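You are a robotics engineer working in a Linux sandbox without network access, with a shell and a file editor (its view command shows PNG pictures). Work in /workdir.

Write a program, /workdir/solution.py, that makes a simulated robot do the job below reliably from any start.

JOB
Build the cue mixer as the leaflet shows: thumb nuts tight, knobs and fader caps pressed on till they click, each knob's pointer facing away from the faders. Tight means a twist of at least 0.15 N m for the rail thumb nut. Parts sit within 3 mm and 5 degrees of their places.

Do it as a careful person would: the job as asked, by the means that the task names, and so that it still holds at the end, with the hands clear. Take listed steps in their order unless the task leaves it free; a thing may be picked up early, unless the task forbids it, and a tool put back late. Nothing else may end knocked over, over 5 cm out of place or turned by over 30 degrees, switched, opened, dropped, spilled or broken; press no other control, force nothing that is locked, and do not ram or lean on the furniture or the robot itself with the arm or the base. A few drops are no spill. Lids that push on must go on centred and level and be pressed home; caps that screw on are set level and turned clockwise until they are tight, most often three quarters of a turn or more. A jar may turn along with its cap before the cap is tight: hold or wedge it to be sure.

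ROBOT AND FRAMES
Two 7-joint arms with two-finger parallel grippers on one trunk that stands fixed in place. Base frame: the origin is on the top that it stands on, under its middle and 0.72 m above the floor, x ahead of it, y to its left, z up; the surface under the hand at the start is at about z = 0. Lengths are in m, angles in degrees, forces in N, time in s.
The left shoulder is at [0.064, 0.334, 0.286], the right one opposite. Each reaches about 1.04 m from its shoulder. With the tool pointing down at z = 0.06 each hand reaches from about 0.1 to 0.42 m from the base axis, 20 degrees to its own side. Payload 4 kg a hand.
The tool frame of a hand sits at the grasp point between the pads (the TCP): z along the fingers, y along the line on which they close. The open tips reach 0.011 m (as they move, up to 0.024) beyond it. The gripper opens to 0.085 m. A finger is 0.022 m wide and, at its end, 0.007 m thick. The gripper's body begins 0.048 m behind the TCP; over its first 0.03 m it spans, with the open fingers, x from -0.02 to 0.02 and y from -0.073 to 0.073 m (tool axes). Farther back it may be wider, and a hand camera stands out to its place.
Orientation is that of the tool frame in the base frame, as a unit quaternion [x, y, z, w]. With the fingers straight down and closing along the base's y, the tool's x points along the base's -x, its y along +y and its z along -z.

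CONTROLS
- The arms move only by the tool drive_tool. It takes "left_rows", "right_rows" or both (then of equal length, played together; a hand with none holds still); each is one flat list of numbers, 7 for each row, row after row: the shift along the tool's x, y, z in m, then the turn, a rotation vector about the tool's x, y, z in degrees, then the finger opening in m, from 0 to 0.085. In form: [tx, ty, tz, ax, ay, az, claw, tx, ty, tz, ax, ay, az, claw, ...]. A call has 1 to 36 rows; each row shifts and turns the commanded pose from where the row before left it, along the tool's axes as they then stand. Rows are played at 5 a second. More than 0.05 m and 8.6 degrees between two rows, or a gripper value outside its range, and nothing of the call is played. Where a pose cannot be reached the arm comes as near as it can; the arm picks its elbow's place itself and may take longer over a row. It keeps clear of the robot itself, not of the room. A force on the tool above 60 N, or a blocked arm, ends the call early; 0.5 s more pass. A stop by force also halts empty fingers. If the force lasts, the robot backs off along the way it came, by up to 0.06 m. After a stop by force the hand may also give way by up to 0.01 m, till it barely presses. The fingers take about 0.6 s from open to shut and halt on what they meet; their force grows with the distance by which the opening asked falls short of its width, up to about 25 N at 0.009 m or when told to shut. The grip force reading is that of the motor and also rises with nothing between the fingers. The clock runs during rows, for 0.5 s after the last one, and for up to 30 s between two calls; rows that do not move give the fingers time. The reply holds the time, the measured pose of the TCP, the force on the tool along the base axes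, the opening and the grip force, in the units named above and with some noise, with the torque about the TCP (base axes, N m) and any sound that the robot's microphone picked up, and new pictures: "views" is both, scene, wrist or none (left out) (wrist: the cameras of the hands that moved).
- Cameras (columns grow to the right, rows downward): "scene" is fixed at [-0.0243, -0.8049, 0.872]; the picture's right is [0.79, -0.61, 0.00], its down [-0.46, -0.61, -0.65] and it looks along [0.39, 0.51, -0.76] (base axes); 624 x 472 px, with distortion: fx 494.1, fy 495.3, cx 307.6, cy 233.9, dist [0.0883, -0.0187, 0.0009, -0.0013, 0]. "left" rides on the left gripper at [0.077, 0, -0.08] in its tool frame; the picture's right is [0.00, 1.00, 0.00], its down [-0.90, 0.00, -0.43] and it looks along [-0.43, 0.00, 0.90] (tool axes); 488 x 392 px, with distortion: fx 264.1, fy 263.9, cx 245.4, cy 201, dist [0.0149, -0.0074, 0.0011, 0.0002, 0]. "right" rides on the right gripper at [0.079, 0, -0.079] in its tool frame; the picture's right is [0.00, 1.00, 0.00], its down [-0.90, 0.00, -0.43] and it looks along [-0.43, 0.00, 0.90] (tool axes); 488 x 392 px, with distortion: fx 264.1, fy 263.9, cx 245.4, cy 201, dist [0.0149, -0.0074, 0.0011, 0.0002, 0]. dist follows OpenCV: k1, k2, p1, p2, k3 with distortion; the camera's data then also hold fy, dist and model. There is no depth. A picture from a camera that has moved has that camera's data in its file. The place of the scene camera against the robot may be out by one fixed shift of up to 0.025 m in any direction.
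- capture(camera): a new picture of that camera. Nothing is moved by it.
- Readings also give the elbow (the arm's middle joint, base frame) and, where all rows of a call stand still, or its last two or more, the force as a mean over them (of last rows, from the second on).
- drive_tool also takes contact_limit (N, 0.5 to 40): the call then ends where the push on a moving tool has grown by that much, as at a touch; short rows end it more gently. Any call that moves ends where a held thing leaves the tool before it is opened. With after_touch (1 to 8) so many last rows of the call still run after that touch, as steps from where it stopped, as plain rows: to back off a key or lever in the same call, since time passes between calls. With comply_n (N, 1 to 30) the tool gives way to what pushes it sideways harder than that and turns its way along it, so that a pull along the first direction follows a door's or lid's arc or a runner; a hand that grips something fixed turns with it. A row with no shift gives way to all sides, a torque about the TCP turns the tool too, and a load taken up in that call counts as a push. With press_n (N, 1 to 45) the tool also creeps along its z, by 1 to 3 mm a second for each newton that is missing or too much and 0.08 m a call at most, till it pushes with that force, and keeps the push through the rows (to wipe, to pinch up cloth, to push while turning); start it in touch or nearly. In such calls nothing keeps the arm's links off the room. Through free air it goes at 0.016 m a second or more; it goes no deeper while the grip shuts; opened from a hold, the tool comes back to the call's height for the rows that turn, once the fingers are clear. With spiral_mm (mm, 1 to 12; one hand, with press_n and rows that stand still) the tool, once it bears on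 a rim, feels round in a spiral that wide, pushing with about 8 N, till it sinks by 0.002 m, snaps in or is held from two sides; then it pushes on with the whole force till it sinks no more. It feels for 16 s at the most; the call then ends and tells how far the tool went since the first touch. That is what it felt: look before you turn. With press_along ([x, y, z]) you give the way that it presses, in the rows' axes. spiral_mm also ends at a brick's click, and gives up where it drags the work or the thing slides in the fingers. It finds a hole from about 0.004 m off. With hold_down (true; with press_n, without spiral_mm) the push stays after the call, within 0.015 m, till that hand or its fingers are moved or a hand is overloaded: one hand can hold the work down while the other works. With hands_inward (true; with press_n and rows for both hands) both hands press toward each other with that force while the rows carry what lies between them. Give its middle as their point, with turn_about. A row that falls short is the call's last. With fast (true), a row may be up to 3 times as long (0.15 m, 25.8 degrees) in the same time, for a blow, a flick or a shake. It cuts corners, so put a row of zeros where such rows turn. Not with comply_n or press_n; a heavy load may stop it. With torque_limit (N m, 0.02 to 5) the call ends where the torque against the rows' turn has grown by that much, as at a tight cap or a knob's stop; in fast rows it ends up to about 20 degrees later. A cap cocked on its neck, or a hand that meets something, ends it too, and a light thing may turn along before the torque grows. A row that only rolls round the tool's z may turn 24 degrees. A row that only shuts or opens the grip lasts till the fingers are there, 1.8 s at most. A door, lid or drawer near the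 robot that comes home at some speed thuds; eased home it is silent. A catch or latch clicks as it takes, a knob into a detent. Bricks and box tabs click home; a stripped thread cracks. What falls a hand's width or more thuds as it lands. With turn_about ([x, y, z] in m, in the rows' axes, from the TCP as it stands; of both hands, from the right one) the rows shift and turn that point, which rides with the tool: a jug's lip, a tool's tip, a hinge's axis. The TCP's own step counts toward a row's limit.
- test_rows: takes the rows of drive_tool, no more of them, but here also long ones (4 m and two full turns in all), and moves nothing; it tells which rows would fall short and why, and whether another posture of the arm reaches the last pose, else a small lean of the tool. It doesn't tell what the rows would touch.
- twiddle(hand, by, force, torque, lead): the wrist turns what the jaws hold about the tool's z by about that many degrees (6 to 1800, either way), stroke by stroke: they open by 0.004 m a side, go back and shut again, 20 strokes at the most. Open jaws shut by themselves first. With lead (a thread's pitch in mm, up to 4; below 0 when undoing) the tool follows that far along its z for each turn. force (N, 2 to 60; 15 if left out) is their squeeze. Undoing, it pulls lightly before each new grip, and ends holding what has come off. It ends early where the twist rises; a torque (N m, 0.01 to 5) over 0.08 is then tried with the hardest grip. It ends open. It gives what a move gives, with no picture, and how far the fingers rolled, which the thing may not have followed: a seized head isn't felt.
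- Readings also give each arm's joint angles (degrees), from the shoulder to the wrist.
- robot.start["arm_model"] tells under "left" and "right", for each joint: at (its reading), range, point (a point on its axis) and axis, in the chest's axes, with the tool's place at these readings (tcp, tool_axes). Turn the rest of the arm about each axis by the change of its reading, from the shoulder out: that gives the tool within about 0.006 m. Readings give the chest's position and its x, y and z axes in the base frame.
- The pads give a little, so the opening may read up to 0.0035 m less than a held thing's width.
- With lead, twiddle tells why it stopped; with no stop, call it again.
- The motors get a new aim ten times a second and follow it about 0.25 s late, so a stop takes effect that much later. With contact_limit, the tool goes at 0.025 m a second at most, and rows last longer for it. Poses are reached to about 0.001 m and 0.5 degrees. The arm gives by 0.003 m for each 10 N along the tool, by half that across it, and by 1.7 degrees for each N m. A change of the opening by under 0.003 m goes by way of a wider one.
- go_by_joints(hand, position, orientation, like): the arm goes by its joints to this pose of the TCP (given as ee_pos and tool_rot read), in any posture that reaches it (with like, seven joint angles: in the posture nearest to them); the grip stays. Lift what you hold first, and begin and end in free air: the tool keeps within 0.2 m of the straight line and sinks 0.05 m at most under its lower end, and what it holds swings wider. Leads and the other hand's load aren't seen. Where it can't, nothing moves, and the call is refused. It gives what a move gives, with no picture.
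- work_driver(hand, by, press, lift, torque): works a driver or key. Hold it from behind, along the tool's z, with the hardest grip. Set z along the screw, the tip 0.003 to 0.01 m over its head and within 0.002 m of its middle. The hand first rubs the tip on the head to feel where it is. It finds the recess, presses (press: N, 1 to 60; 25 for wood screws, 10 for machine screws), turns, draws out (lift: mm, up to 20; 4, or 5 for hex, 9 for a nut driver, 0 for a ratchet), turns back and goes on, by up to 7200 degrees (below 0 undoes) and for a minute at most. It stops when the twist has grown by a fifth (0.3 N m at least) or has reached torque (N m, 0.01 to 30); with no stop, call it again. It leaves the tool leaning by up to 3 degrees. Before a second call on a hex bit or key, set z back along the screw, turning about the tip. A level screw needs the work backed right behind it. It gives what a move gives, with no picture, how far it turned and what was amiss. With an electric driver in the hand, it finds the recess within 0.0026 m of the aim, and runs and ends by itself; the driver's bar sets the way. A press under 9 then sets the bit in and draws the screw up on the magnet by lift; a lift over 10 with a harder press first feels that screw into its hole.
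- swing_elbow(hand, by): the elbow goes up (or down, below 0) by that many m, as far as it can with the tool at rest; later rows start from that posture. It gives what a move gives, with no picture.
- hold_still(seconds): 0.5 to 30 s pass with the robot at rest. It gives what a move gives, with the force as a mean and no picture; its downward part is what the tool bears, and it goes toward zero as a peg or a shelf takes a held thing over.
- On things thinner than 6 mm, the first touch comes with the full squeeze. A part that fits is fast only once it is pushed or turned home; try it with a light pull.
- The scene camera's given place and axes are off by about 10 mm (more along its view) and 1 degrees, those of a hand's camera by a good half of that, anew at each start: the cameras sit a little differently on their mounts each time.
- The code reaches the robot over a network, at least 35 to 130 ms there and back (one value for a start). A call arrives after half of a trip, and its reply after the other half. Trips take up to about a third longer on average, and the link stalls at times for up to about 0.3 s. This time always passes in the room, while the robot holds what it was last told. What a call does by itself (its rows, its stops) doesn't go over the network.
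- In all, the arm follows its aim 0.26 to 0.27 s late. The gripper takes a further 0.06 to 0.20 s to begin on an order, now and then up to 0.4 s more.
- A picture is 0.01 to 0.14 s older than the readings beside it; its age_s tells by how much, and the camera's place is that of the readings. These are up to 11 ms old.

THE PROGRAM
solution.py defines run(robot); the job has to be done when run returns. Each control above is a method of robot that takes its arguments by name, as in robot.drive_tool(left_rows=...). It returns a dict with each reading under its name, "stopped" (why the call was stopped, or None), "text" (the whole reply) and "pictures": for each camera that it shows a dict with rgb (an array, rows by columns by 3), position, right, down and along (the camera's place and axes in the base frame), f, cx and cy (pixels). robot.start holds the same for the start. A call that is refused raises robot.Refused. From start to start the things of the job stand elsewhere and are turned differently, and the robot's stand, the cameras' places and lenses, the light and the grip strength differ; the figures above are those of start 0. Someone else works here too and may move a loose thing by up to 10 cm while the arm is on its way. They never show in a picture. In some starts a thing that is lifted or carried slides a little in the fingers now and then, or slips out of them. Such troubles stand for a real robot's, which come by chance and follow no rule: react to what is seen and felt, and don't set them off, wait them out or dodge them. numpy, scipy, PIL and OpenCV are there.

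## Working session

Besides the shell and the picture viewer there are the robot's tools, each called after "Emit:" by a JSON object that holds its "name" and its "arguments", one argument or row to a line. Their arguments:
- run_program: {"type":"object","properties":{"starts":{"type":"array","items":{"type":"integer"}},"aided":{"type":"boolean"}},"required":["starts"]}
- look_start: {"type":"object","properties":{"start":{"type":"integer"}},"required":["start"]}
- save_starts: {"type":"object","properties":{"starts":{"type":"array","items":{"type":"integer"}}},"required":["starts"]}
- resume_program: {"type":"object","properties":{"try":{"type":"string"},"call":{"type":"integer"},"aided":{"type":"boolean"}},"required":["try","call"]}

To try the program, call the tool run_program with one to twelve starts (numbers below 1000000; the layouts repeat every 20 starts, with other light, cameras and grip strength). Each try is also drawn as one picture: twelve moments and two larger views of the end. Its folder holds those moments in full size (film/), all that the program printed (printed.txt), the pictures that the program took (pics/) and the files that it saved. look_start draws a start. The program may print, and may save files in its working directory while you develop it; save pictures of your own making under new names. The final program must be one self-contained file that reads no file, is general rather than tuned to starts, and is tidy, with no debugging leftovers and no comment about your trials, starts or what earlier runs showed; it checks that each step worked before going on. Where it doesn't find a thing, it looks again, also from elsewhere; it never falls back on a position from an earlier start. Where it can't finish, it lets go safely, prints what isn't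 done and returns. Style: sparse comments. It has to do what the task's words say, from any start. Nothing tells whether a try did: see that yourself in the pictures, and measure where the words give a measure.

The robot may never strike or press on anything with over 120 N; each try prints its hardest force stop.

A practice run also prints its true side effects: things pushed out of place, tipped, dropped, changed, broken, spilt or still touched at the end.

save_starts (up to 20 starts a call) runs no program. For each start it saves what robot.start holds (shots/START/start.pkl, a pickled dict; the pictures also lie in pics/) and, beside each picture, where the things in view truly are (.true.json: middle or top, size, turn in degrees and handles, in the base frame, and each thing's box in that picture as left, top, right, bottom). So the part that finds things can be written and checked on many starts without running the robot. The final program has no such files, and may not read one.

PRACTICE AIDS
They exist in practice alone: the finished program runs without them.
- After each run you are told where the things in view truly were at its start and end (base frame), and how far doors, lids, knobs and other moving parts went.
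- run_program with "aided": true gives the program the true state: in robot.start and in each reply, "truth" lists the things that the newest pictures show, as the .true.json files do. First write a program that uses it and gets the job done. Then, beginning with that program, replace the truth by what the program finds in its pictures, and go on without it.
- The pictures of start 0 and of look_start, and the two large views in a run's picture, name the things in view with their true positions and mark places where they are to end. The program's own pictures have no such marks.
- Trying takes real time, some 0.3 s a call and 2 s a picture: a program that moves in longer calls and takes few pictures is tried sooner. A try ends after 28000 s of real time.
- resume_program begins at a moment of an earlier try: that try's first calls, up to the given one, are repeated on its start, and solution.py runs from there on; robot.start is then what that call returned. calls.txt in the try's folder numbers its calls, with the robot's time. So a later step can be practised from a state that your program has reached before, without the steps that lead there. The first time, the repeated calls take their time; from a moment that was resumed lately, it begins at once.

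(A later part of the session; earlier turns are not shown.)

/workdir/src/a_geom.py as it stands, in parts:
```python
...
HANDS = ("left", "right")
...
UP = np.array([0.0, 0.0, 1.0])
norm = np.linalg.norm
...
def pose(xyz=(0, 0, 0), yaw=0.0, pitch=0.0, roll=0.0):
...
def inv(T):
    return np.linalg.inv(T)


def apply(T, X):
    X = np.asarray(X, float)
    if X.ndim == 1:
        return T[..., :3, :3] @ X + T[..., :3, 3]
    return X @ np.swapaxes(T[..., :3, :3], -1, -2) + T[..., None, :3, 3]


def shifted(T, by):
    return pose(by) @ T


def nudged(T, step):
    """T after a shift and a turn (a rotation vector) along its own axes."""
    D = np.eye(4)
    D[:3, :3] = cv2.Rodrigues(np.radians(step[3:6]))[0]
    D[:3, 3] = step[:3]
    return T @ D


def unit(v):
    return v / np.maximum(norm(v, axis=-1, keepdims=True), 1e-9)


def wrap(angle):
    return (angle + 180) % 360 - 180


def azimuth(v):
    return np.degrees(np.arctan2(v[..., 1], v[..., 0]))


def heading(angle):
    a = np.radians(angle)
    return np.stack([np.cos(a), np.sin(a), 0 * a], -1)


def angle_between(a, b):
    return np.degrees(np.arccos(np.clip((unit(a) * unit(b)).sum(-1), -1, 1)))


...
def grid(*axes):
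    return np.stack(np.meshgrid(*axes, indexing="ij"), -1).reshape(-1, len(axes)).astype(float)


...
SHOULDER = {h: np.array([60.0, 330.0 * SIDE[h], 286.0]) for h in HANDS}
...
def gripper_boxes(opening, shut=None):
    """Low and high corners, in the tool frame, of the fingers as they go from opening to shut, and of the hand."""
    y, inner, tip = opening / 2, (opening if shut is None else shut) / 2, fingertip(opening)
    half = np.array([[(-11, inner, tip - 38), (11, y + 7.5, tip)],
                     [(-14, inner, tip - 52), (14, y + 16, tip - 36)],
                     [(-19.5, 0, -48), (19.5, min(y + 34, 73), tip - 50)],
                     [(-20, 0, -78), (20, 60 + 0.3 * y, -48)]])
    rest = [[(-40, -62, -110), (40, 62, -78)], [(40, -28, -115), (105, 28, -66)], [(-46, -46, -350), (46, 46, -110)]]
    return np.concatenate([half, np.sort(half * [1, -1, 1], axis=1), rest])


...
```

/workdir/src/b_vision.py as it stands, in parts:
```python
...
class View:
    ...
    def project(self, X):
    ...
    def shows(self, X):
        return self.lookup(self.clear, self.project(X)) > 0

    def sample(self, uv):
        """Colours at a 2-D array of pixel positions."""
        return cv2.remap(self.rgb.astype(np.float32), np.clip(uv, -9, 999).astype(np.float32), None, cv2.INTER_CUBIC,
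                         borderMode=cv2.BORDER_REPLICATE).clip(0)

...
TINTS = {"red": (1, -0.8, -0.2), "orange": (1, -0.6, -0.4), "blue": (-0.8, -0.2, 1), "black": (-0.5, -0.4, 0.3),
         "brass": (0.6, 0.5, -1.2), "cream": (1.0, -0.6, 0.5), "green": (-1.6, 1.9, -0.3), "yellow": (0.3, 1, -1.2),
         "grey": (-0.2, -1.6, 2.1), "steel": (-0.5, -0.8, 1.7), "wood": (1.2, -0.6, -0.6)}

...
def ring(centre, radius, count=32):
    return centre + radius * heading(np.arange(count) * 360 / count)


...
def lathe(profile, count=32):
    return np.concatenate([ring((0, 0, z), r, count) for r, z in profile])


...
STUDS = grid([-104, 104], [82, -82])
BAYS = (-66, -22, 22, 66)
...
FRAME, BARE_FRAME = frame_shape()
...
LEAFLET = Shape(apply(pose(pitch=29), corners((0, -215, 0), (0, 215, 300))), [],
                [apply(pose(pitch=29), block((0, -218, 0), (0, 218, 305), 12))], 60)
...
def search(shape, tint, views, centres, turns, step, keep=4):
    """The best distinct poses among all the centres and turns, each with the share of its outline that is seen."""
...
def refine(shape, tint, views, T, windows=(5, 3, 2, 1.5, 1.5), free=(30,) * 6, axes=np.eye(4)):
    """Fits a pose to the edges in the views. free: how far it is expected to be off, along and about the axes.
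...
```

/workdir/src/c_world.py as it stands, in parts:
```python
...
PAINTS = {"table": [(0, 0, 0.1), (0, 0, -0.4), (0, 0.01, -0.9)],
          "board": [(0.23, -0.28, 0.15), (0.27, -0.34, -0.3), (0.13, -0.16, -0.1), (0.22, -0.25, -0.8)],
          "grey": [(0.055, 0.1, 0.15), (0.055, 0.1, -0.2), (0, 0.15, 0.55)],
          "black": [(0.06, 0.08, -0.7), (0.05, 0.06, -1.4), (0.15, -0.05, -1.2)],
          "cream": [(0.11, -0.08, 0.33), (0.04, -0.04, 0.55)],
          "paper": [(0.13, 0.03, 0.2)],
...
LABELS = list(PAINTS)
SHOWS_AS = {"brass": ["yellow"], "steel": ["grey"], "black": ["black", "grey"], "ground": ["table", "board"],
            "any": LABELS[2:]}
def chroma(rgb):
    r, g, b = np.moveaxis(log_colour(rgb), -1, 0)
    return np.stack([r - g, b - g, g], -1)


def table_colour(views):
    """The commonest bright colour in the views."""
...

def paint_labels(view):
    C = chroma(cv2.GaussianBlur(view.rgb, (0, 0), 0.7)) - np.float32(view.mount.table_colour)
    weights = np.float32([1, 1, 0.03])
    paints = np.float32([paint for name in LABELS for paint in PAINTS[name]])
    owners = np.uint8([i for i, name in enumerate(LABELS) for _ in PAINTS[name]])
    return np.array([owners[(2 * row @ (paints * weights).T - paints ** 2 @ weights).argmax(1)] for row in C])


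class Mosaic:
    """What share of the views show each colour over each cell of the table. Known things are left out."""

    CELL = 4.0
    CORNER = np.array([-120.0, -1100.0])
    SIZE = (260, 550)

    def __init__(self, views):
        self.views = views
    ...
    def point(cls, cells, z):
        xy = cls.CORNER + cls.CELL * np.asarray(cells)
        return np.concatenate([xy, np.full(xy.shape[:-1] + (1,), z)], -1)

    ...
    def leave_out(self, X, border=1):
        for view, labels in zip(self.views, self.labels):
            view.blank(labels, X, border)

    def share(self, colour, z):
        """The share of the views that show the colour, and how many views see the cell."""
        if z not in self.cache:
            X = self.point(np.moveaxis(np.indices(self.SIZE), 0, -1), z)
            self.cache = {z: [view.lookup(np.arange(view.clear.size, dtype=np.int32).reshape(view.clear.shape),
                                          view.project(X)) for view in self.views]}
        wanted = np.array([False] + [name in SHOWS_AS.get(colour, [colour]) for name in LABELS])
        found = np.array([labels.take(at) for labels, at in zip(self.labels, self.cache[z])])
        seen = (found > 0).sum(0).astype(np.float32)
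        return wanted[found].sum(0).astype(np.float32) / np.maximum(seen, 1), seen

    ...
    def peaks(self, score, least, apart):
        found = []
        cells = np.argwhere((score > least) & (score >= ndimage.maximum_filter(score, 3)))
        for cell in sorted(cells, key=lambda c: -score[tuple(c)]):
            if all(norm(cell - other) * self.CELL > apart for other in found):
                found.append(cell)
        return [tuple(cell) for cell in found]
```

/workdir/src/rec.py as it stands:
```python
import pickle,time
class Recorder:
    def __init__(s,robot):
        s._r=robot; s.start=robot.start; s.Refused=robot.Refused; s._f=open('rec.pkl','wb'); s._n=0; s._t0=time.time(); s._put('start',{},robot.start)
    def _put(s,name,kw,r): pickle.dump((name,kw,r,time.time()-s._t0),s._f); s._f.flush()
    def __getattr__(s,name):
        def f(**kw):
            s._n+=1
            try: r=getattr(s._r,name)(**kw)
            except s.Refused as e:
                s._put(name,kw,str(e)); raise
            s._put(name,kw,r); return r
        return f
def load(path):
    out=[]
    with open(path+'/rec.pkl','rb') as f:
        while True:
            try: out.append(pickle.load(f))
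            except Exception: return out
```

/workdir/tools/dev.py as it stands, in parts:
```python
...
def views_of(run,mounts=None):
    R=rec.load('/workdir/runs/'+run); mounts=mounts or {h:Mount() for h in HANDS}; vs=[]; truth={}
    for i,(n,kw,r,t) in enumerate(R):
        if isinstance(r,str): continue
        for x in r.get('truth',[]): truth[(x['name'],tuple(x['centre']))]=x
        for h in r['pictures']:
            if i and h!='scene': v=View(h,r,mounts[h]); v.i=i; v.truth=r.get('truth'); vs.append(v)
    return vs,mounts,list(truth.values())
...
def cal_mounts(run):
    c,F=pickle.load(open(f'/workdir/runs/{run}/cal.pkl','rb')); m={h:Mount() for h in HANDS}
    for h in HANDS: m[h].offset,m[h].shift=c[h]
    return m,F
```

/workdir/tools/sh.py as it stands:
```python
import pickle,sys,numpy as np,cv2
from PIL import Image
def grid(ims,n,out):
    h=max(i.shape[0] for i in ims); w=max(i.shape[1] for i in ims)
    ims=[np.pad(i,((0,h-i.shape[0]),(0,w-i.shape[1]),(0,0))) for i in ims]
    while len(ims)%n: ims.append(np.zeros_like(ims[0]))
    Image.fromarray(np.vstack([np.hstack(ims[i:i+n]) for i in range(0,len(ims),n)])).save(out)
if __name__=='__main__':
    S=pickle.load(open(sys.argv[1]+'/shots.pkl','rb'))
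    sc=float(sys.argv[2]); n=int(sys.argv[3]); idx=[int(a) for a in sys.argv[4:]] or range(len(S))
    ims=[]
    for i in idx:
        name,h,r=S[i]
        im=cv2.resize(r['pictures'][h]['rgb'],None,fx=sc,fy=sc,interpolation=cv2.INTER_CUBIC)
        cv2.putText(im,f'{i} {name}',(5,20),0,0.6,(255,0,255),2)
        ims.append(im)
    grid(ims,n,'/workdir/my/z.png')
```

View /workdir/my/z.png

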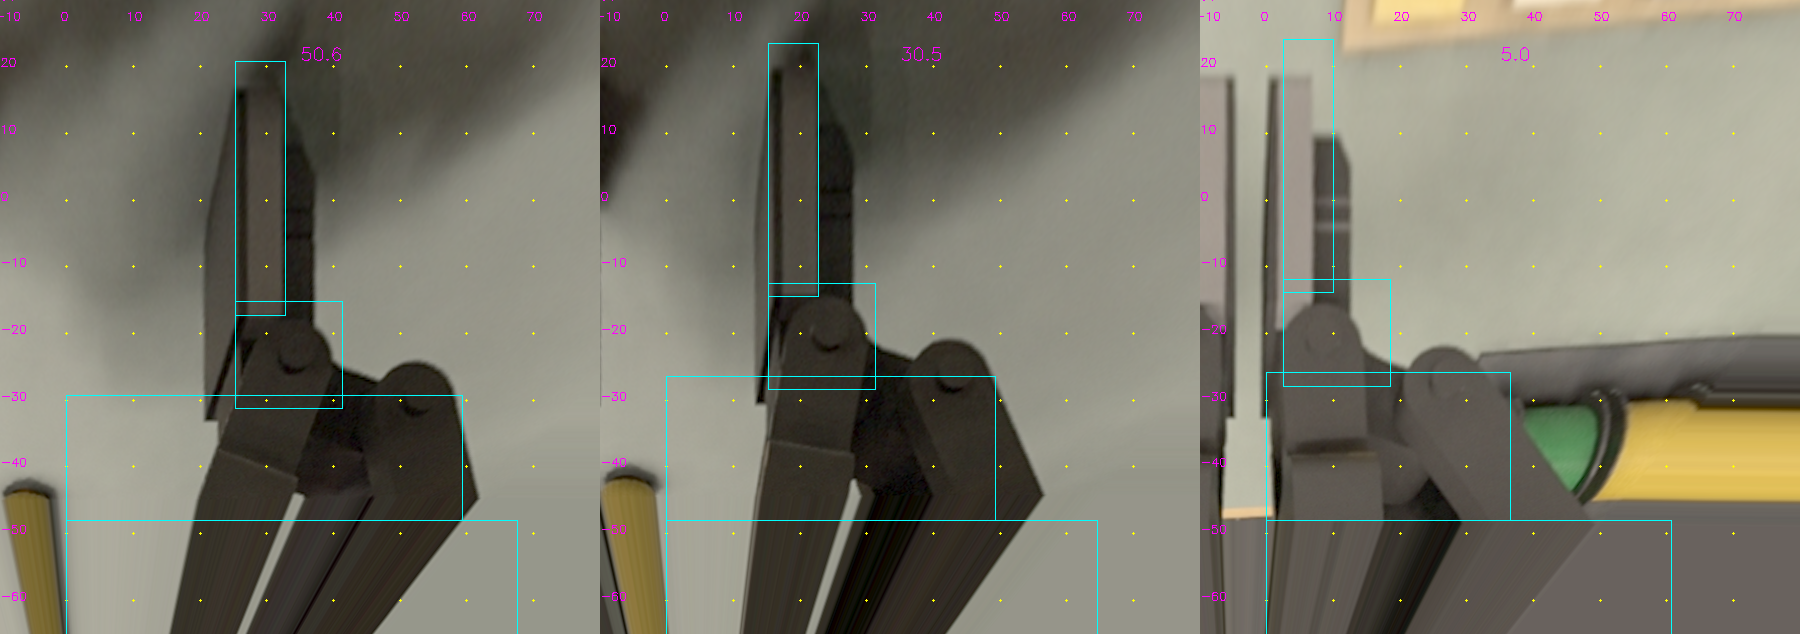

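```bash
cd /workdir; python3 - <<'E'
p='src/a_geom.py'; s=open(p).read()
a=s.index('    half = np.array([[(-11, inner'); b=s.index('    rest = [')
s=s[:a]+'''    half = np.array([[(-11, inner, tip - 40), (11, y + 7.5, tip)],
                     [(-10, inner + 5, tip - 46), (10, y + 13, tip - 10)],
                     [(-15, 0, -48), (15, min(y + 38, 73), tip - 45)],
                     [(-20, 0, -78), (20, 60 + 0.3 * y, -48)]])
'''+s[b:]
open(p,'w').write(s)
p='src/c_world.py'; s=open(p).read()
a=s.index('def paint_labels(view):'); b=s.index('class Mosaic')
s=s[:a]+'''def paint_of(view, rgb):
    """The nearest paint to each of a 2-D array of colours."""
    weights = np.float32([1, 1, 0.03])
    paints = np.float32([paint for name in LABELS for paint in PAINTS[name]])
    owners = np.uint8([i for i, name in enumerate(LABELS) for _ in PAINTS[name]])
    return np.array([owners[(2 * row @ (paints * weights).T - paints ** 2 @ weights).argmax(1)]
                     for row in chroma(rgb) - np.float32(view.mount.table_colour)])


def paint_labels(view):
    labels = paint_of(view, cv2.GaussianBlur(view.rgb, (0, 0), 0.7))
    green = np.ascontiguousarray(view.rgb[..., 1])
    labels[counts_as("ground")[labels] & (green < 0.55 * cv2.medianBlur(green, 31))] = LABELS.index("black")
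    return labels


def counts_as(colour):
    return np.array([name in SHOWS_AS.get(colour, [colour]) for name in LABELS])


def share_showing(colour, views, X):
    hits = [counts_as(colour)[paint_of(v, v.sample(v.project(X)[None]))[0]][v.shows(X)] for v in views]
    return np.concatenate(hits + [[False]]).mean()


'''+s[b:]
s=s.replace('''        wanted = np.array([False] + [name in SHOWS_AS.get(colour, [colour]) for name in LABELS])
''','').replace('return wanted[found].sum(0)','return np.r_[False, counts_as(colour)][found].sum(0)')
s+='''

# ---------------------------------------------------------------- parts and their places

class Kind:
    """hold: middle of what the fingers pinch; depth: how far the tips go past it; widths: across its y and x;
    spins: turns about z that leave it the same; entry: how far over its seat it first meets the mixer."""

    def __init__(self, name, shape, hold, depth, widths, spins=(0,), entry=0.0):
        self.name, self.shape, self.hold, self.depth = name, shape, np.array(hold, float), depth
        self.widths, self.spins, self.entry = widths, np.array(spins, float), entry
        self.round = widths[0] == widths[1]
        self.small = shape.radius < 20


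FRAME = Kind("frame", BARE_FRAME, (0, 0, 32), 8, (None, 4.5))
STRIP = Kind("strip", STRIP_SHAPE, (0, -6, 14), 5, (12, 14), entry=24)
RAIL = Kind("rail", RAIL_SHAPE, (0, 0, 0), 2.7, (16, None), (0, 180), 18)
NUT = Kind("thumb nut", NUT_SHAPE, (0, 0, 1), 4.5, (21.7, 21.7), range(0, 360, 30), 9)
KNOB = Kind("knob", KNOB_SHAPE, (0, 0, 0), 4, (18.4, 18.4), entry=11.2)
CAP = Kind("fader cap", CAP_SHAPE, (0, 0, 0), 4, (22, 16), (0, 180), 8)
SMALL_KINDS = {"red": (KNOB, CAP), "blue": (KNOB, CAP), "black": (KNOB, CAP), "orange": (CAP,), "brass": (NUT,)}


class Thing:
    """A loose part. A small one has no kind until it has been looked at closely."""

    def __init__(self, kind, colour, T):
        self.kind, self.colour, self.T = kind, colour, T

    @property
    def middle(self):
        return self.T[:3, 3]

    def points(self):
        return apply(self.T, self.kind.shape.solid if self.kind else lathe([(13, -6), (13, 3), (13, 12), (4, 12)], 16))


class Slot:
    def __init__(self, kind, colour, xyz):
        self.kind, self.colour, self.T, self.done = kind, colour, pose(xyz), False

    def __str__(self):
        return f"{self.colour} {self.kind.name} at ({self.T[0, 3]:.0f}, {self.T[1, 3]:.0f})"


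def leaflet_steps():
    """The places on the frame, in the leaflet's order."""
    knobs = ("red", "blue", "black")
    return ([Slot(STRIP, colour, (x, 0, 34)) for x, colour in zip(BAYS, ("cream", "green", "yellow", "grey"))]
            + [Slot(RAIL, "steel", (0, y, 45.4)) for y in (82, -82)]
            + [Slot(NUT, "brass", (x, y, 57.5)) for x, y in STUDS]
            + [Slot(KNOB, colour, (x, y, 52)) for y in (57, 22) for x, colour in zip(BAYS, knobs)]
            + [Slot(CAP, colour, (x, -47, 49.5)) for x, colour in zip(BAYS, knobs + ("orange",))])


# ---------------------------------------------------------------- recognising parts

def line_contrast(views, T, X, across):
    """How much brighter each line of points X on the part's top is than its flanks, and how well the top is seen."""
    total, weight = np.zeros(len(X)), 0.0
    for view in views:
        middle = apply(T, X.mean((0, 1)))
        facing = unit(view.eye - middle) @ T[:3, 2] - 0.2
        if facing > 0 and view.shows(middle):
            on, a, b = (view.sample(view.project(apply(T, X + s * across[:, None]))).mean(2) for s in (0, 1, -1))
            level = 0.5 * np.exp(view.mount.table_colour[2]) + 0.5 * np.median(a + b) / 2
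            total += facing * np.median(on - np.where(on > (a + b) / 2, np.maximum(a, b), np.minimum(a, b)), 1) / level
            weight += facing
    return total / max(weight, 1e-6), weight


def pointer_of(views, T):
    """The turn about a knob's axis that brings its y onto the pointer, the pointer's contrast, and the top's visibility."""
    angles = np.arange(0, 360, 3.0)
    X = heading(angles + 90)[:, None] * np.linspace(2, 7, 7)[:, None] + 9.2 * UP
    contrast, seen = line_contrast(views, T, X, 2.6 * heading(angles))
    return angles[ndimage.gaussian_filter1d(contrast, 2, mode="wrap").argmax()], contrast.max(), seen


def markings(kind, views, T):
    """Evidence that the part's printed side and ends are the way round that T has them."""
    if kind is KNOB:
        _, contrast, seen = pointer_of(views, T)
        return seen * np.tanh((contrast - 0.07) / 0.07)
    if kind is CAP:
        contrast, seen = line_contrast(views, T, grid(np.linspace(-5, 5, 7), [0], [7.2])[None], 2.6 * heading([90]))
        return seen * np.tanh((contrast[0] - 0.05) / 0.07)
    if kind is STRIP:
        slot = grid([0], np.r_[-68:-53:2, -40:-26:2], [6.7])
        contrast, seen = line_contrast(views, T, slot[None], 4 * heading([0]))
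        return -seen * contrast[0]
    return 0.0


def judge(kind, colour, views, T):
    """Refines a pose and gives it with a score of how well edges and colours agree."""
    shape = kind.shape
    T, quality = refine(shape, TINTS[colour], views, T, (3, 2, 1.5, 1.5) if kind.small else (7, 5, 3, 2, 1.5, 1.5))
    middle = shape.hull.mean(0)
    inner = middle + np.concatenate([(shape.hull - middle) * k for k in (0.45, 0.6, 0.75)])
    painted = share_showing(colour, views, apply(T, inner))
    filled = 1.0 if kind.small else share_showing("any", views, apply(T, 0.8 * shape.solid[::7]))
    sunk = max(0.0, -2.5 - apply(T, shape.solid)[:, 2].min())
    return quality * min(1, painted / 0.5) * filled ** 2 / (1 + sunk / 3), T


def right_way_round(kind, colour, views, T):
    """Among the poses with the same outline, the one that the markings and the part's footing speak for."""
    body = pose(kind.shape.hull.mean(0) * (kind is not KNOB))
    twins = [T @ body @ pose(yaw=yaw, roll=roll) @ inv(body)
             for roll in (0, 180) for yaw in ((0, 180) if kind is STRIP else (0,))]
    options = []
    for twin in twins:
        score, twin = judge(kind, colour, views, twin)
        options.append((score + markings(kind, views, twin) + 0.1 * twin[2, 2], score, twin))
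    _, score, T = max(options, key=lambda option: option[0])
    if kind is KNOB:
        T = T @ pose(yaw=pointer_of(views, T)[0])
    return score, T


def resting_turns(kind, yaws, flat):
    """Ways that a part may stand (flat), or lie and lean."""
    if flat:
        return pose(yaw=[0.0] if kind.round else yaws)
    if kind.round:
        return pose(0 * UP, *grid(np.arange(0, 360, 20), [22, 45, 68, 90]).T)
    if kind is CAP:
        leans = [(0, r) for r in (-60, -30, 30, 60, 90)] + [(p, 0) for p in (-60, -30, 30, 60, 90)]
        return np.concatenate([pose(0 * UP, yaws, *lean) for lean in leans])
    if kind is STRIP:
        yaw, pitch, roll = grid(yaws, [-14, 0, 14], [-82, -50, -22, 0, 22, 50, 82]).T
        return pose(yaw=yaw, roll=pitch) @ pose(pitch=roll)
    return pose(0 * UP, *grid(yaws, [-16, -8, 0, 8, 16], [0, 45, 90, 135]).T)


def recognise(kinds, colour, views, near, reach):
    """The best of the kinds within reach of a rough pose, as score, kind and pose."""
    best = (0.0, None, None)
    for flat in (True, False):
        for kind in kinds:
            step = 1.5 if kind.small else 4.0
            span = np.arange(-reach, reach + 0.1, step)
            centres = near[:3, 3] + grid(span, span, span[near[2, 3] + span > 3])
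            yaws = np.arange(0, 180, 12.0) if kind.small else azimuth(near[:3, 0]) + np.arange(-12, 13, 3.0)
            for _, T in search(kind.shape, TINTS[colour], views, centres, resting_turns(kind, yaws, flat), step):
                score, T = judge(kind, colour, views, T)
                if score > best[0]:
                    best = (score, kind, T)
        if best[0] > 0.72:
            break
    if best[0] < 0.2:
        return best
    score, T = right_way_round(best[1], colour, views, best[2])
    return score, best[1], T


def settled(kind, T):
    """The pose without the small errors that resting flat on the table or a board rules out."""
    up = T[2, :3]
    rests = [UP, -UP] + ([unit(up * [1, 1, 0])] if kind.round else list(heading([0, 90, 180, 270])))
    rest = max(rests, key=lambda r: r @ up)
    if angle_between(rest, up) < (9 if kind.small else 1.5):
        T = nudged(T, np.r_[0, 0, 0, unit(np.cross(rest, up)) * angle_between(rest, up)])
        foot = apply(T, kind.shape.solid)[:, 2].min()
        for ground in (0, BOARD):
            if abs(foot - ground) < 2:
                T = shifted(T, (ground - foot) * UP)
    return T


# ---------------------------------------------------------------- what is where

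BOARD = 9.0
BULK_MARGINS = np.array([0, 0, 2, 4, 5, 5, 8])


def fixed_points():
    """The arms' bases and the post between them, with room to spare."""
    column = lathe([(72, z) for z in range(10, 390, 15)])
    post = lathe([(75, z) for z in range(10, 220, 15)] + [(50, 220), (25, 220)])
    boom = np.concatenate([ring((-0.55 * z, 0, 220 + z), 60, 20) for z in range(0, 300, 20)])
    return [column + SHOULDER[hand] * [1, 1, 0] for hand in HANDS] + [post, boom]


class Obstacles:
    def __init__(self, points):
        self.points = np.concatenate(points)
        self.tree = cKDTree(self.points[self.points[:, 2] > BOARD + 0.5])

    def clearance(self, T, opening, shut=None):
        """The least room round the hand, up to 20 mm."""
        boxes = gripper_boxes(opening, shut)[[0, 1, 2, 3, 8, 9, 10]]
        up = T[2, :3] * [1, -np.sign(T[2, 1]), 1]
        room = T[2, 3] + (boxes * up).min(1).sum(1)
        X = apply(inv(T), self.points[self.points[:, 2] > room.min() - 28])
        X[:, 1] = abs(X[:, 1])
        X = X[(X[:, 1] < 100) & (abs(X[:, 0] - 30) < 105) & (X[:, 2] < 45)]
        if len(X):
            room = np.minimum(room, np.maximum(boxes[:, None, 0] - X, X - boxes[:, None, 1]).max(2).min(1))
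        return min((room - BULK_MARGINS).min(), 20.0)

    def distance(self, X):
        return min(self.tree.query(X, distance_upper_bound=40)[0].min(), 40.0)


class World:
    def __init__(self):
        self.frame = None
        self.slots = leaflet_steps()
        self.things = []
        self.fixed = fixed_points()
        self.leaflet, self.clutter = [], []
        self.top = self.table = self.boards = np.zeros(Mosaic.SIZE, bool)

    def mixer_points(self):
        return [apply(self.frame, FRAME.shape.solid)] + [apply(self.frame @ slot.T, slot.kind.shape.solid)
                                                         for slot in self.slots if slot.done]

    def obstacles(self, but=None):
        mixer = [] if self.frame is None or (but and but.kind is FRAME) else self.mixer_points()
        return Obstacles(self.fixed + self.leaflet + self.clutter + mixer + [Mosaic.point(np.argwhere(self.boards), BOARD)]
                         + [thing.points() for thing in self.things if thing is not but])

    def free_room(self, but=None):
        """For each cell, the distance to the nearest thing, board or table edge."""
        free = self.table.copy()
        free[Mosaic.cell(self.obstacles(but).points)] = False
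        return ndimage.distance_transform_edt(free) * Mosaic.CELL

    def missing(self, kind, colour):
        wanted = sum(slot.kind is kind and slot.colour == colour and not slot.done for slot in self.slots)
        return wanted - sum(thing.kind is kind and thing.colour == colour for thing in self.things)

    def take_stock(self, views):
        """Maps the table and all that lies on it anew."""
        mosaic = Mosaic(views)
        self.things = []
        self.find_leaflet(mosaic)
        table, seen = mosaic.share("table", 0)
        table = ndimage.binary_opening((table > 0.4) | (table * seen > 1.5), iterations=3)
        outline = cv2.convexHull(np.argwhere(table)[:, ::-1].astype(np.int32))
        self.top = cv2.fillConvexPoly(np.zeros(Mosaic.SIZE, np.uint8), outline, 1) > 0
        boards = np.zeros(Mosaic.SIZE, np.uint8)
        wood = ndimage.binary_opening((mosaic.share("board", BOARD)[0] > 0.5) & self.top)
        patches, count = ndimage.label(ndimage.binary_dilation(wood, iterations=7) & ~table)
        for i in range(1, count + 1):
            cells = np.argwhere(wood & (patches == i))
            if len(cells) > 400:
                cv2.fillConvexPoly(boards, cv2.convexHull(cells[:, ::-1].astype(np.int32)), 1)
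        self.boards = boards > 0
        self.clutter = []
        self.find_long_parts(mosaic)
        known = np.zeros(Mosaic.SIZE, bool)
        known[Mosaic.cell(self.obstacles().points)] = True
        unknown = ndimage.binary_opening(self.top & ~table & ~ndimage.binary_dilation(known, iterations=7), iterations=6)
        self.clutter = [Mosaic.point(np.argwhere(unknown[::3, ::3]) * 3, z) for z in (20, 60, 100, 135)]
        self.table = self.top & ~unknown
        self.find_small_parts(mosaic)

    def find_leaflet(self, mosaic):
        paper = mosaic.share("paper", 60)[0] + mosaic.share("cream", 60)[0]
        middle = Mosaic.point(np.unravel_index(ndimage.uniform_filter(paper, 50).argmax(), Mosaic.SIZE), 0)
        views = sorted(mosaic.views, key=lambda v: -share_showing("paper", [v], ring(middle + 60 * UP, 60)))[:4]
        span = np.arange(-260, 261, 16)
        turns = pose(yaw=azimuth(middle) + np.arange(-80, 81, 4))
        fits = [refine(LEAFLET, TINTS["paper"], views, T, (12, 9, 6, 4, 3, 2), (50, 50, 1, 0.1, 4, 10), T)
                for _, T in search(LEAFLET, TINTS["paper"], views, middle + grid(span, span, [0]), turns, 16)]
        T, quality = max(fits, key=lambda fit: fit[1])
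        if quality > 0.3:
            self.leaflet = [apply(T, LEAFLET.solid)]

    def leave_out_known(self, mosaic, mixer=True):
        for X in self.leaflet + [thing.points() for thing in self.things] + (self.mixer_points() if mixer else []):
            mosaic.leave_out(X)
        for hand in HANDS:
            mosaic.leave_out(lathe([(48, 0), (48, 200)]) + SHOULDER[hand] * [1, 1, 0])

    def find_long_parts(self, mosaic, z=30):
        self.leave_out_known(mosaic, z < 40)
        wanted = dict.fromkeys((slot.kind, slot.colour) for slot in self.slots[::-1] if not slot.kind.small)
        for own_colour, (kind, colour) in itertools.product((True, False), wanted):
            if self.missing(kind, colour) <= 0:
                continue
            share = mosaic.share(colour if own_colour else "any", z)[0] * self.top
            score, yaws = mosaic.contrast(share, *((170, 36) if kind is STRIP else (220, 14)), range(0, 180, 6))
            for cell in mosaic.peaks(score, 0.22, 30)[:4]:
                near = pose(Mosaic.point(cell, z - 4), yaws[cell] - 90 * (kind is STRIP))
                views = sorted(mosaic.views, key=lambda v: -v.shows(apply(near, kind.shape.solid[::9])).mean()
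                               + angle_between(v.eye - near[:3, 3], UP) / 200)
                views = [v for v in views[:3] if v.shows(near[:3, 3])]
                if views and self.missing(kind, colour) > 0:
                    quality, _, T = recognise([kind], colour, views, near, 20)
                    if quality > 0.4 and all(norm(T[:3, 3] - other.middle) > 12 for other in self.things):
                        self.things.append(Thing(kind, colour, T))
                        mosaic.leave_out(self.things[-1].points())

    def find_small_parts(self, mosaic):
        spots = []
        open_ground = mosaic.share("ground", 9)[0]
        allowed = ndimage.binary_erosion(self.table, iterations=2) & (ndimage.uniform_filter(open_ground, 15) > 0.25)
        for z, colour in itertools.product((9, 18), SMALL_KINDS):
            share, seen = mosaic.share(colour, z)
            score = mosaic.contrast(share, 16, 16, [0])[0] * allowed * seen / (seen + 0.3)
            spots += [(score[cell], colour, Mosaic.point(cell, z)) for cell in mosaic.peaks(score, 0.33, 17)]
        for _, colour, at in sorted(spots, key=lambda spot: -spot[0]):
            if all(norm((at - thing.middle)[:2]) > 17 for thing in self.things):
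                self.things.append(Thing(None, colour, pose(at)))
'''
open(p,'w').write(s)
p='src/b_vision.py'; s=open(p).read()
for n in ('STRIP','RAIL','NUT','KNOB','CAP'): s=s.replace(f'\n{n} = Shape',f'\n{n}_SHAPE = Shape')
import re
s=re.sub(r'(?<![A-Z_])FRAME(?![A-Z_])','FRAME_TRIM',s)
s=s.replace('"wood": (1.2, -0.6, -0.6)}','"wood": (1.2, -0.6, -0.6), "paper": (1.5, -1.6, 0.6)}')
open(p,'w').write(s)
E
cat >> tools/dev.py <<'E'
COL=dict(red=(220,0,0),blue=(0,60,255),black=(0,0,0),orange=(255,120,0),brass=(170,140,0),cream=(255,230,150),green=(0,170,0),yellow=(255,230,0),grey=(120,120,140),steel=(0,200,200))
TC={'vocal strip':'cream','guitar strip':'green','drum strip':'yellow','master strip':'grey','clamp rail':'steel','rail thumb nut':'brass'}
def tcol(n): return TC.get(n) or dict(vocal='red',guitar='blue',drum='black',master='orange',mixer='')[n.split()[0]]
def draw_world(W):
    im=np.full(Mosaic.SIZE+(3,),255,np.uint8); im[W.top]=(230,200,230); im[W.table]=(215,225,215); im[Mosaic.cell(W.obstacles().points)]=(150,150,150); im[W.boards]=(220,190,150)
    for t in W.things: im[Mosaic.cell(t.points())]=COL[t.colour]
    return cv2.resize(im[::-1,::-1],None,fx=1.7,fy=1.7,interpolation=cv2.INTER_NEAREST)
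def check_stock(W,tr):
    from collections import Counter
    c=Counter(t.colour for t in W.things); want=dict(red=3,blue=3,black=3,orange=1,brass=4,cream=1,green=1,yellow=1,grey=1,steel=2)
    out=[f'{k}:{c[k]}/{n}' for k,n in want.items() if c[k]!=n]
    for x in tr:
        if 'frame' in x['name']: continue
        P=np.array(x['centre'])*1000; L=[t for t in W.things if t.colour==tcol(x['name'])]
        if not L: continue
        t=min(L,key=lambda t:norm(t.middle-P)); e=t.middle-P
        dy=wrap(azimuth(t.T[:3,0])-x['yaw']) if t.kind is STRIP else 0
        if norm(e)>(3 if t.kind else 9) or abs(dy)>3: out.append(f"{x['name']} off {e.round()} dyaw {dy:.0f} tilt {angle_between(t.T[:3,2],UP):.0f}/{x['tilt']}")
    return out
E
cat > /tmp/t6.py <<'E'
import sys; sys.path.insert(0,'/workdir/tools')
from dev import *
ims=[]
for s in (21,22,25,36):
    m,F=cal_mounts(f'015_start{s}'); vs,m,tr=views_of(f'015_start{s}',m)
    for h in HANDS: m[h].table_colour=table_colour([v for v in vs if v.hand==h])
    W=World(); W.frame=F; t=time.time(); W.take_stock(vs); print(s,time.time()-t,check_stock(W,tr)); ims.append(draw_world(W))
mont(ims,2,'/workdir/my/z.png')
E
python3 /tmp/t6.py
```

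```text
21 5.6478002071380615 ['black:10/3', 'brass:5/4', 'vocal strip off [1. 1. 3.] dyaw -0 tilt 2/0', 'guitar strip off [0. 1. 4.] dyaw -0 tilt 6/4', 'clamp rail off [ 1. -0.  4.] dyaw 0 tilt 42/0']
22 4.886430501937866 ['black:10/3', 'brass:3/4', 'master strip off [-1.  0.  1.] dyaw -180 tilt 4/0', 'rail thumb nut off [-3.  6. 10.] dyaw 0 tilt 0/0', 'rail thumb nut off [183.   5.   1.] dyaw 0 tilt 0/0', 'guitar knob off [5. 0. 9.] dyaw 0 tilt 0/0']
25 5.00142765045166 ['black:10/3', 'guitar strip off [ 5.  1. -4.] dyaw 1 tilt 4/4', 'clamp rail off [ 3.  1. -3.] dyaw 0 tilt 46/0']
36 7.976745128631592 ['black:19/3', 'brass:3/4', 'grey:0/1', 'rail thumb nut off [  73. -144.    1.] dyaw 0 tilt 0/0', 'rail thumb nut off [-3.  1. 10.] dyaw 0 tilt 0/0', 'guitar knob off [-4. -1. -9.] dyaw 0 tilt 0/0']
```

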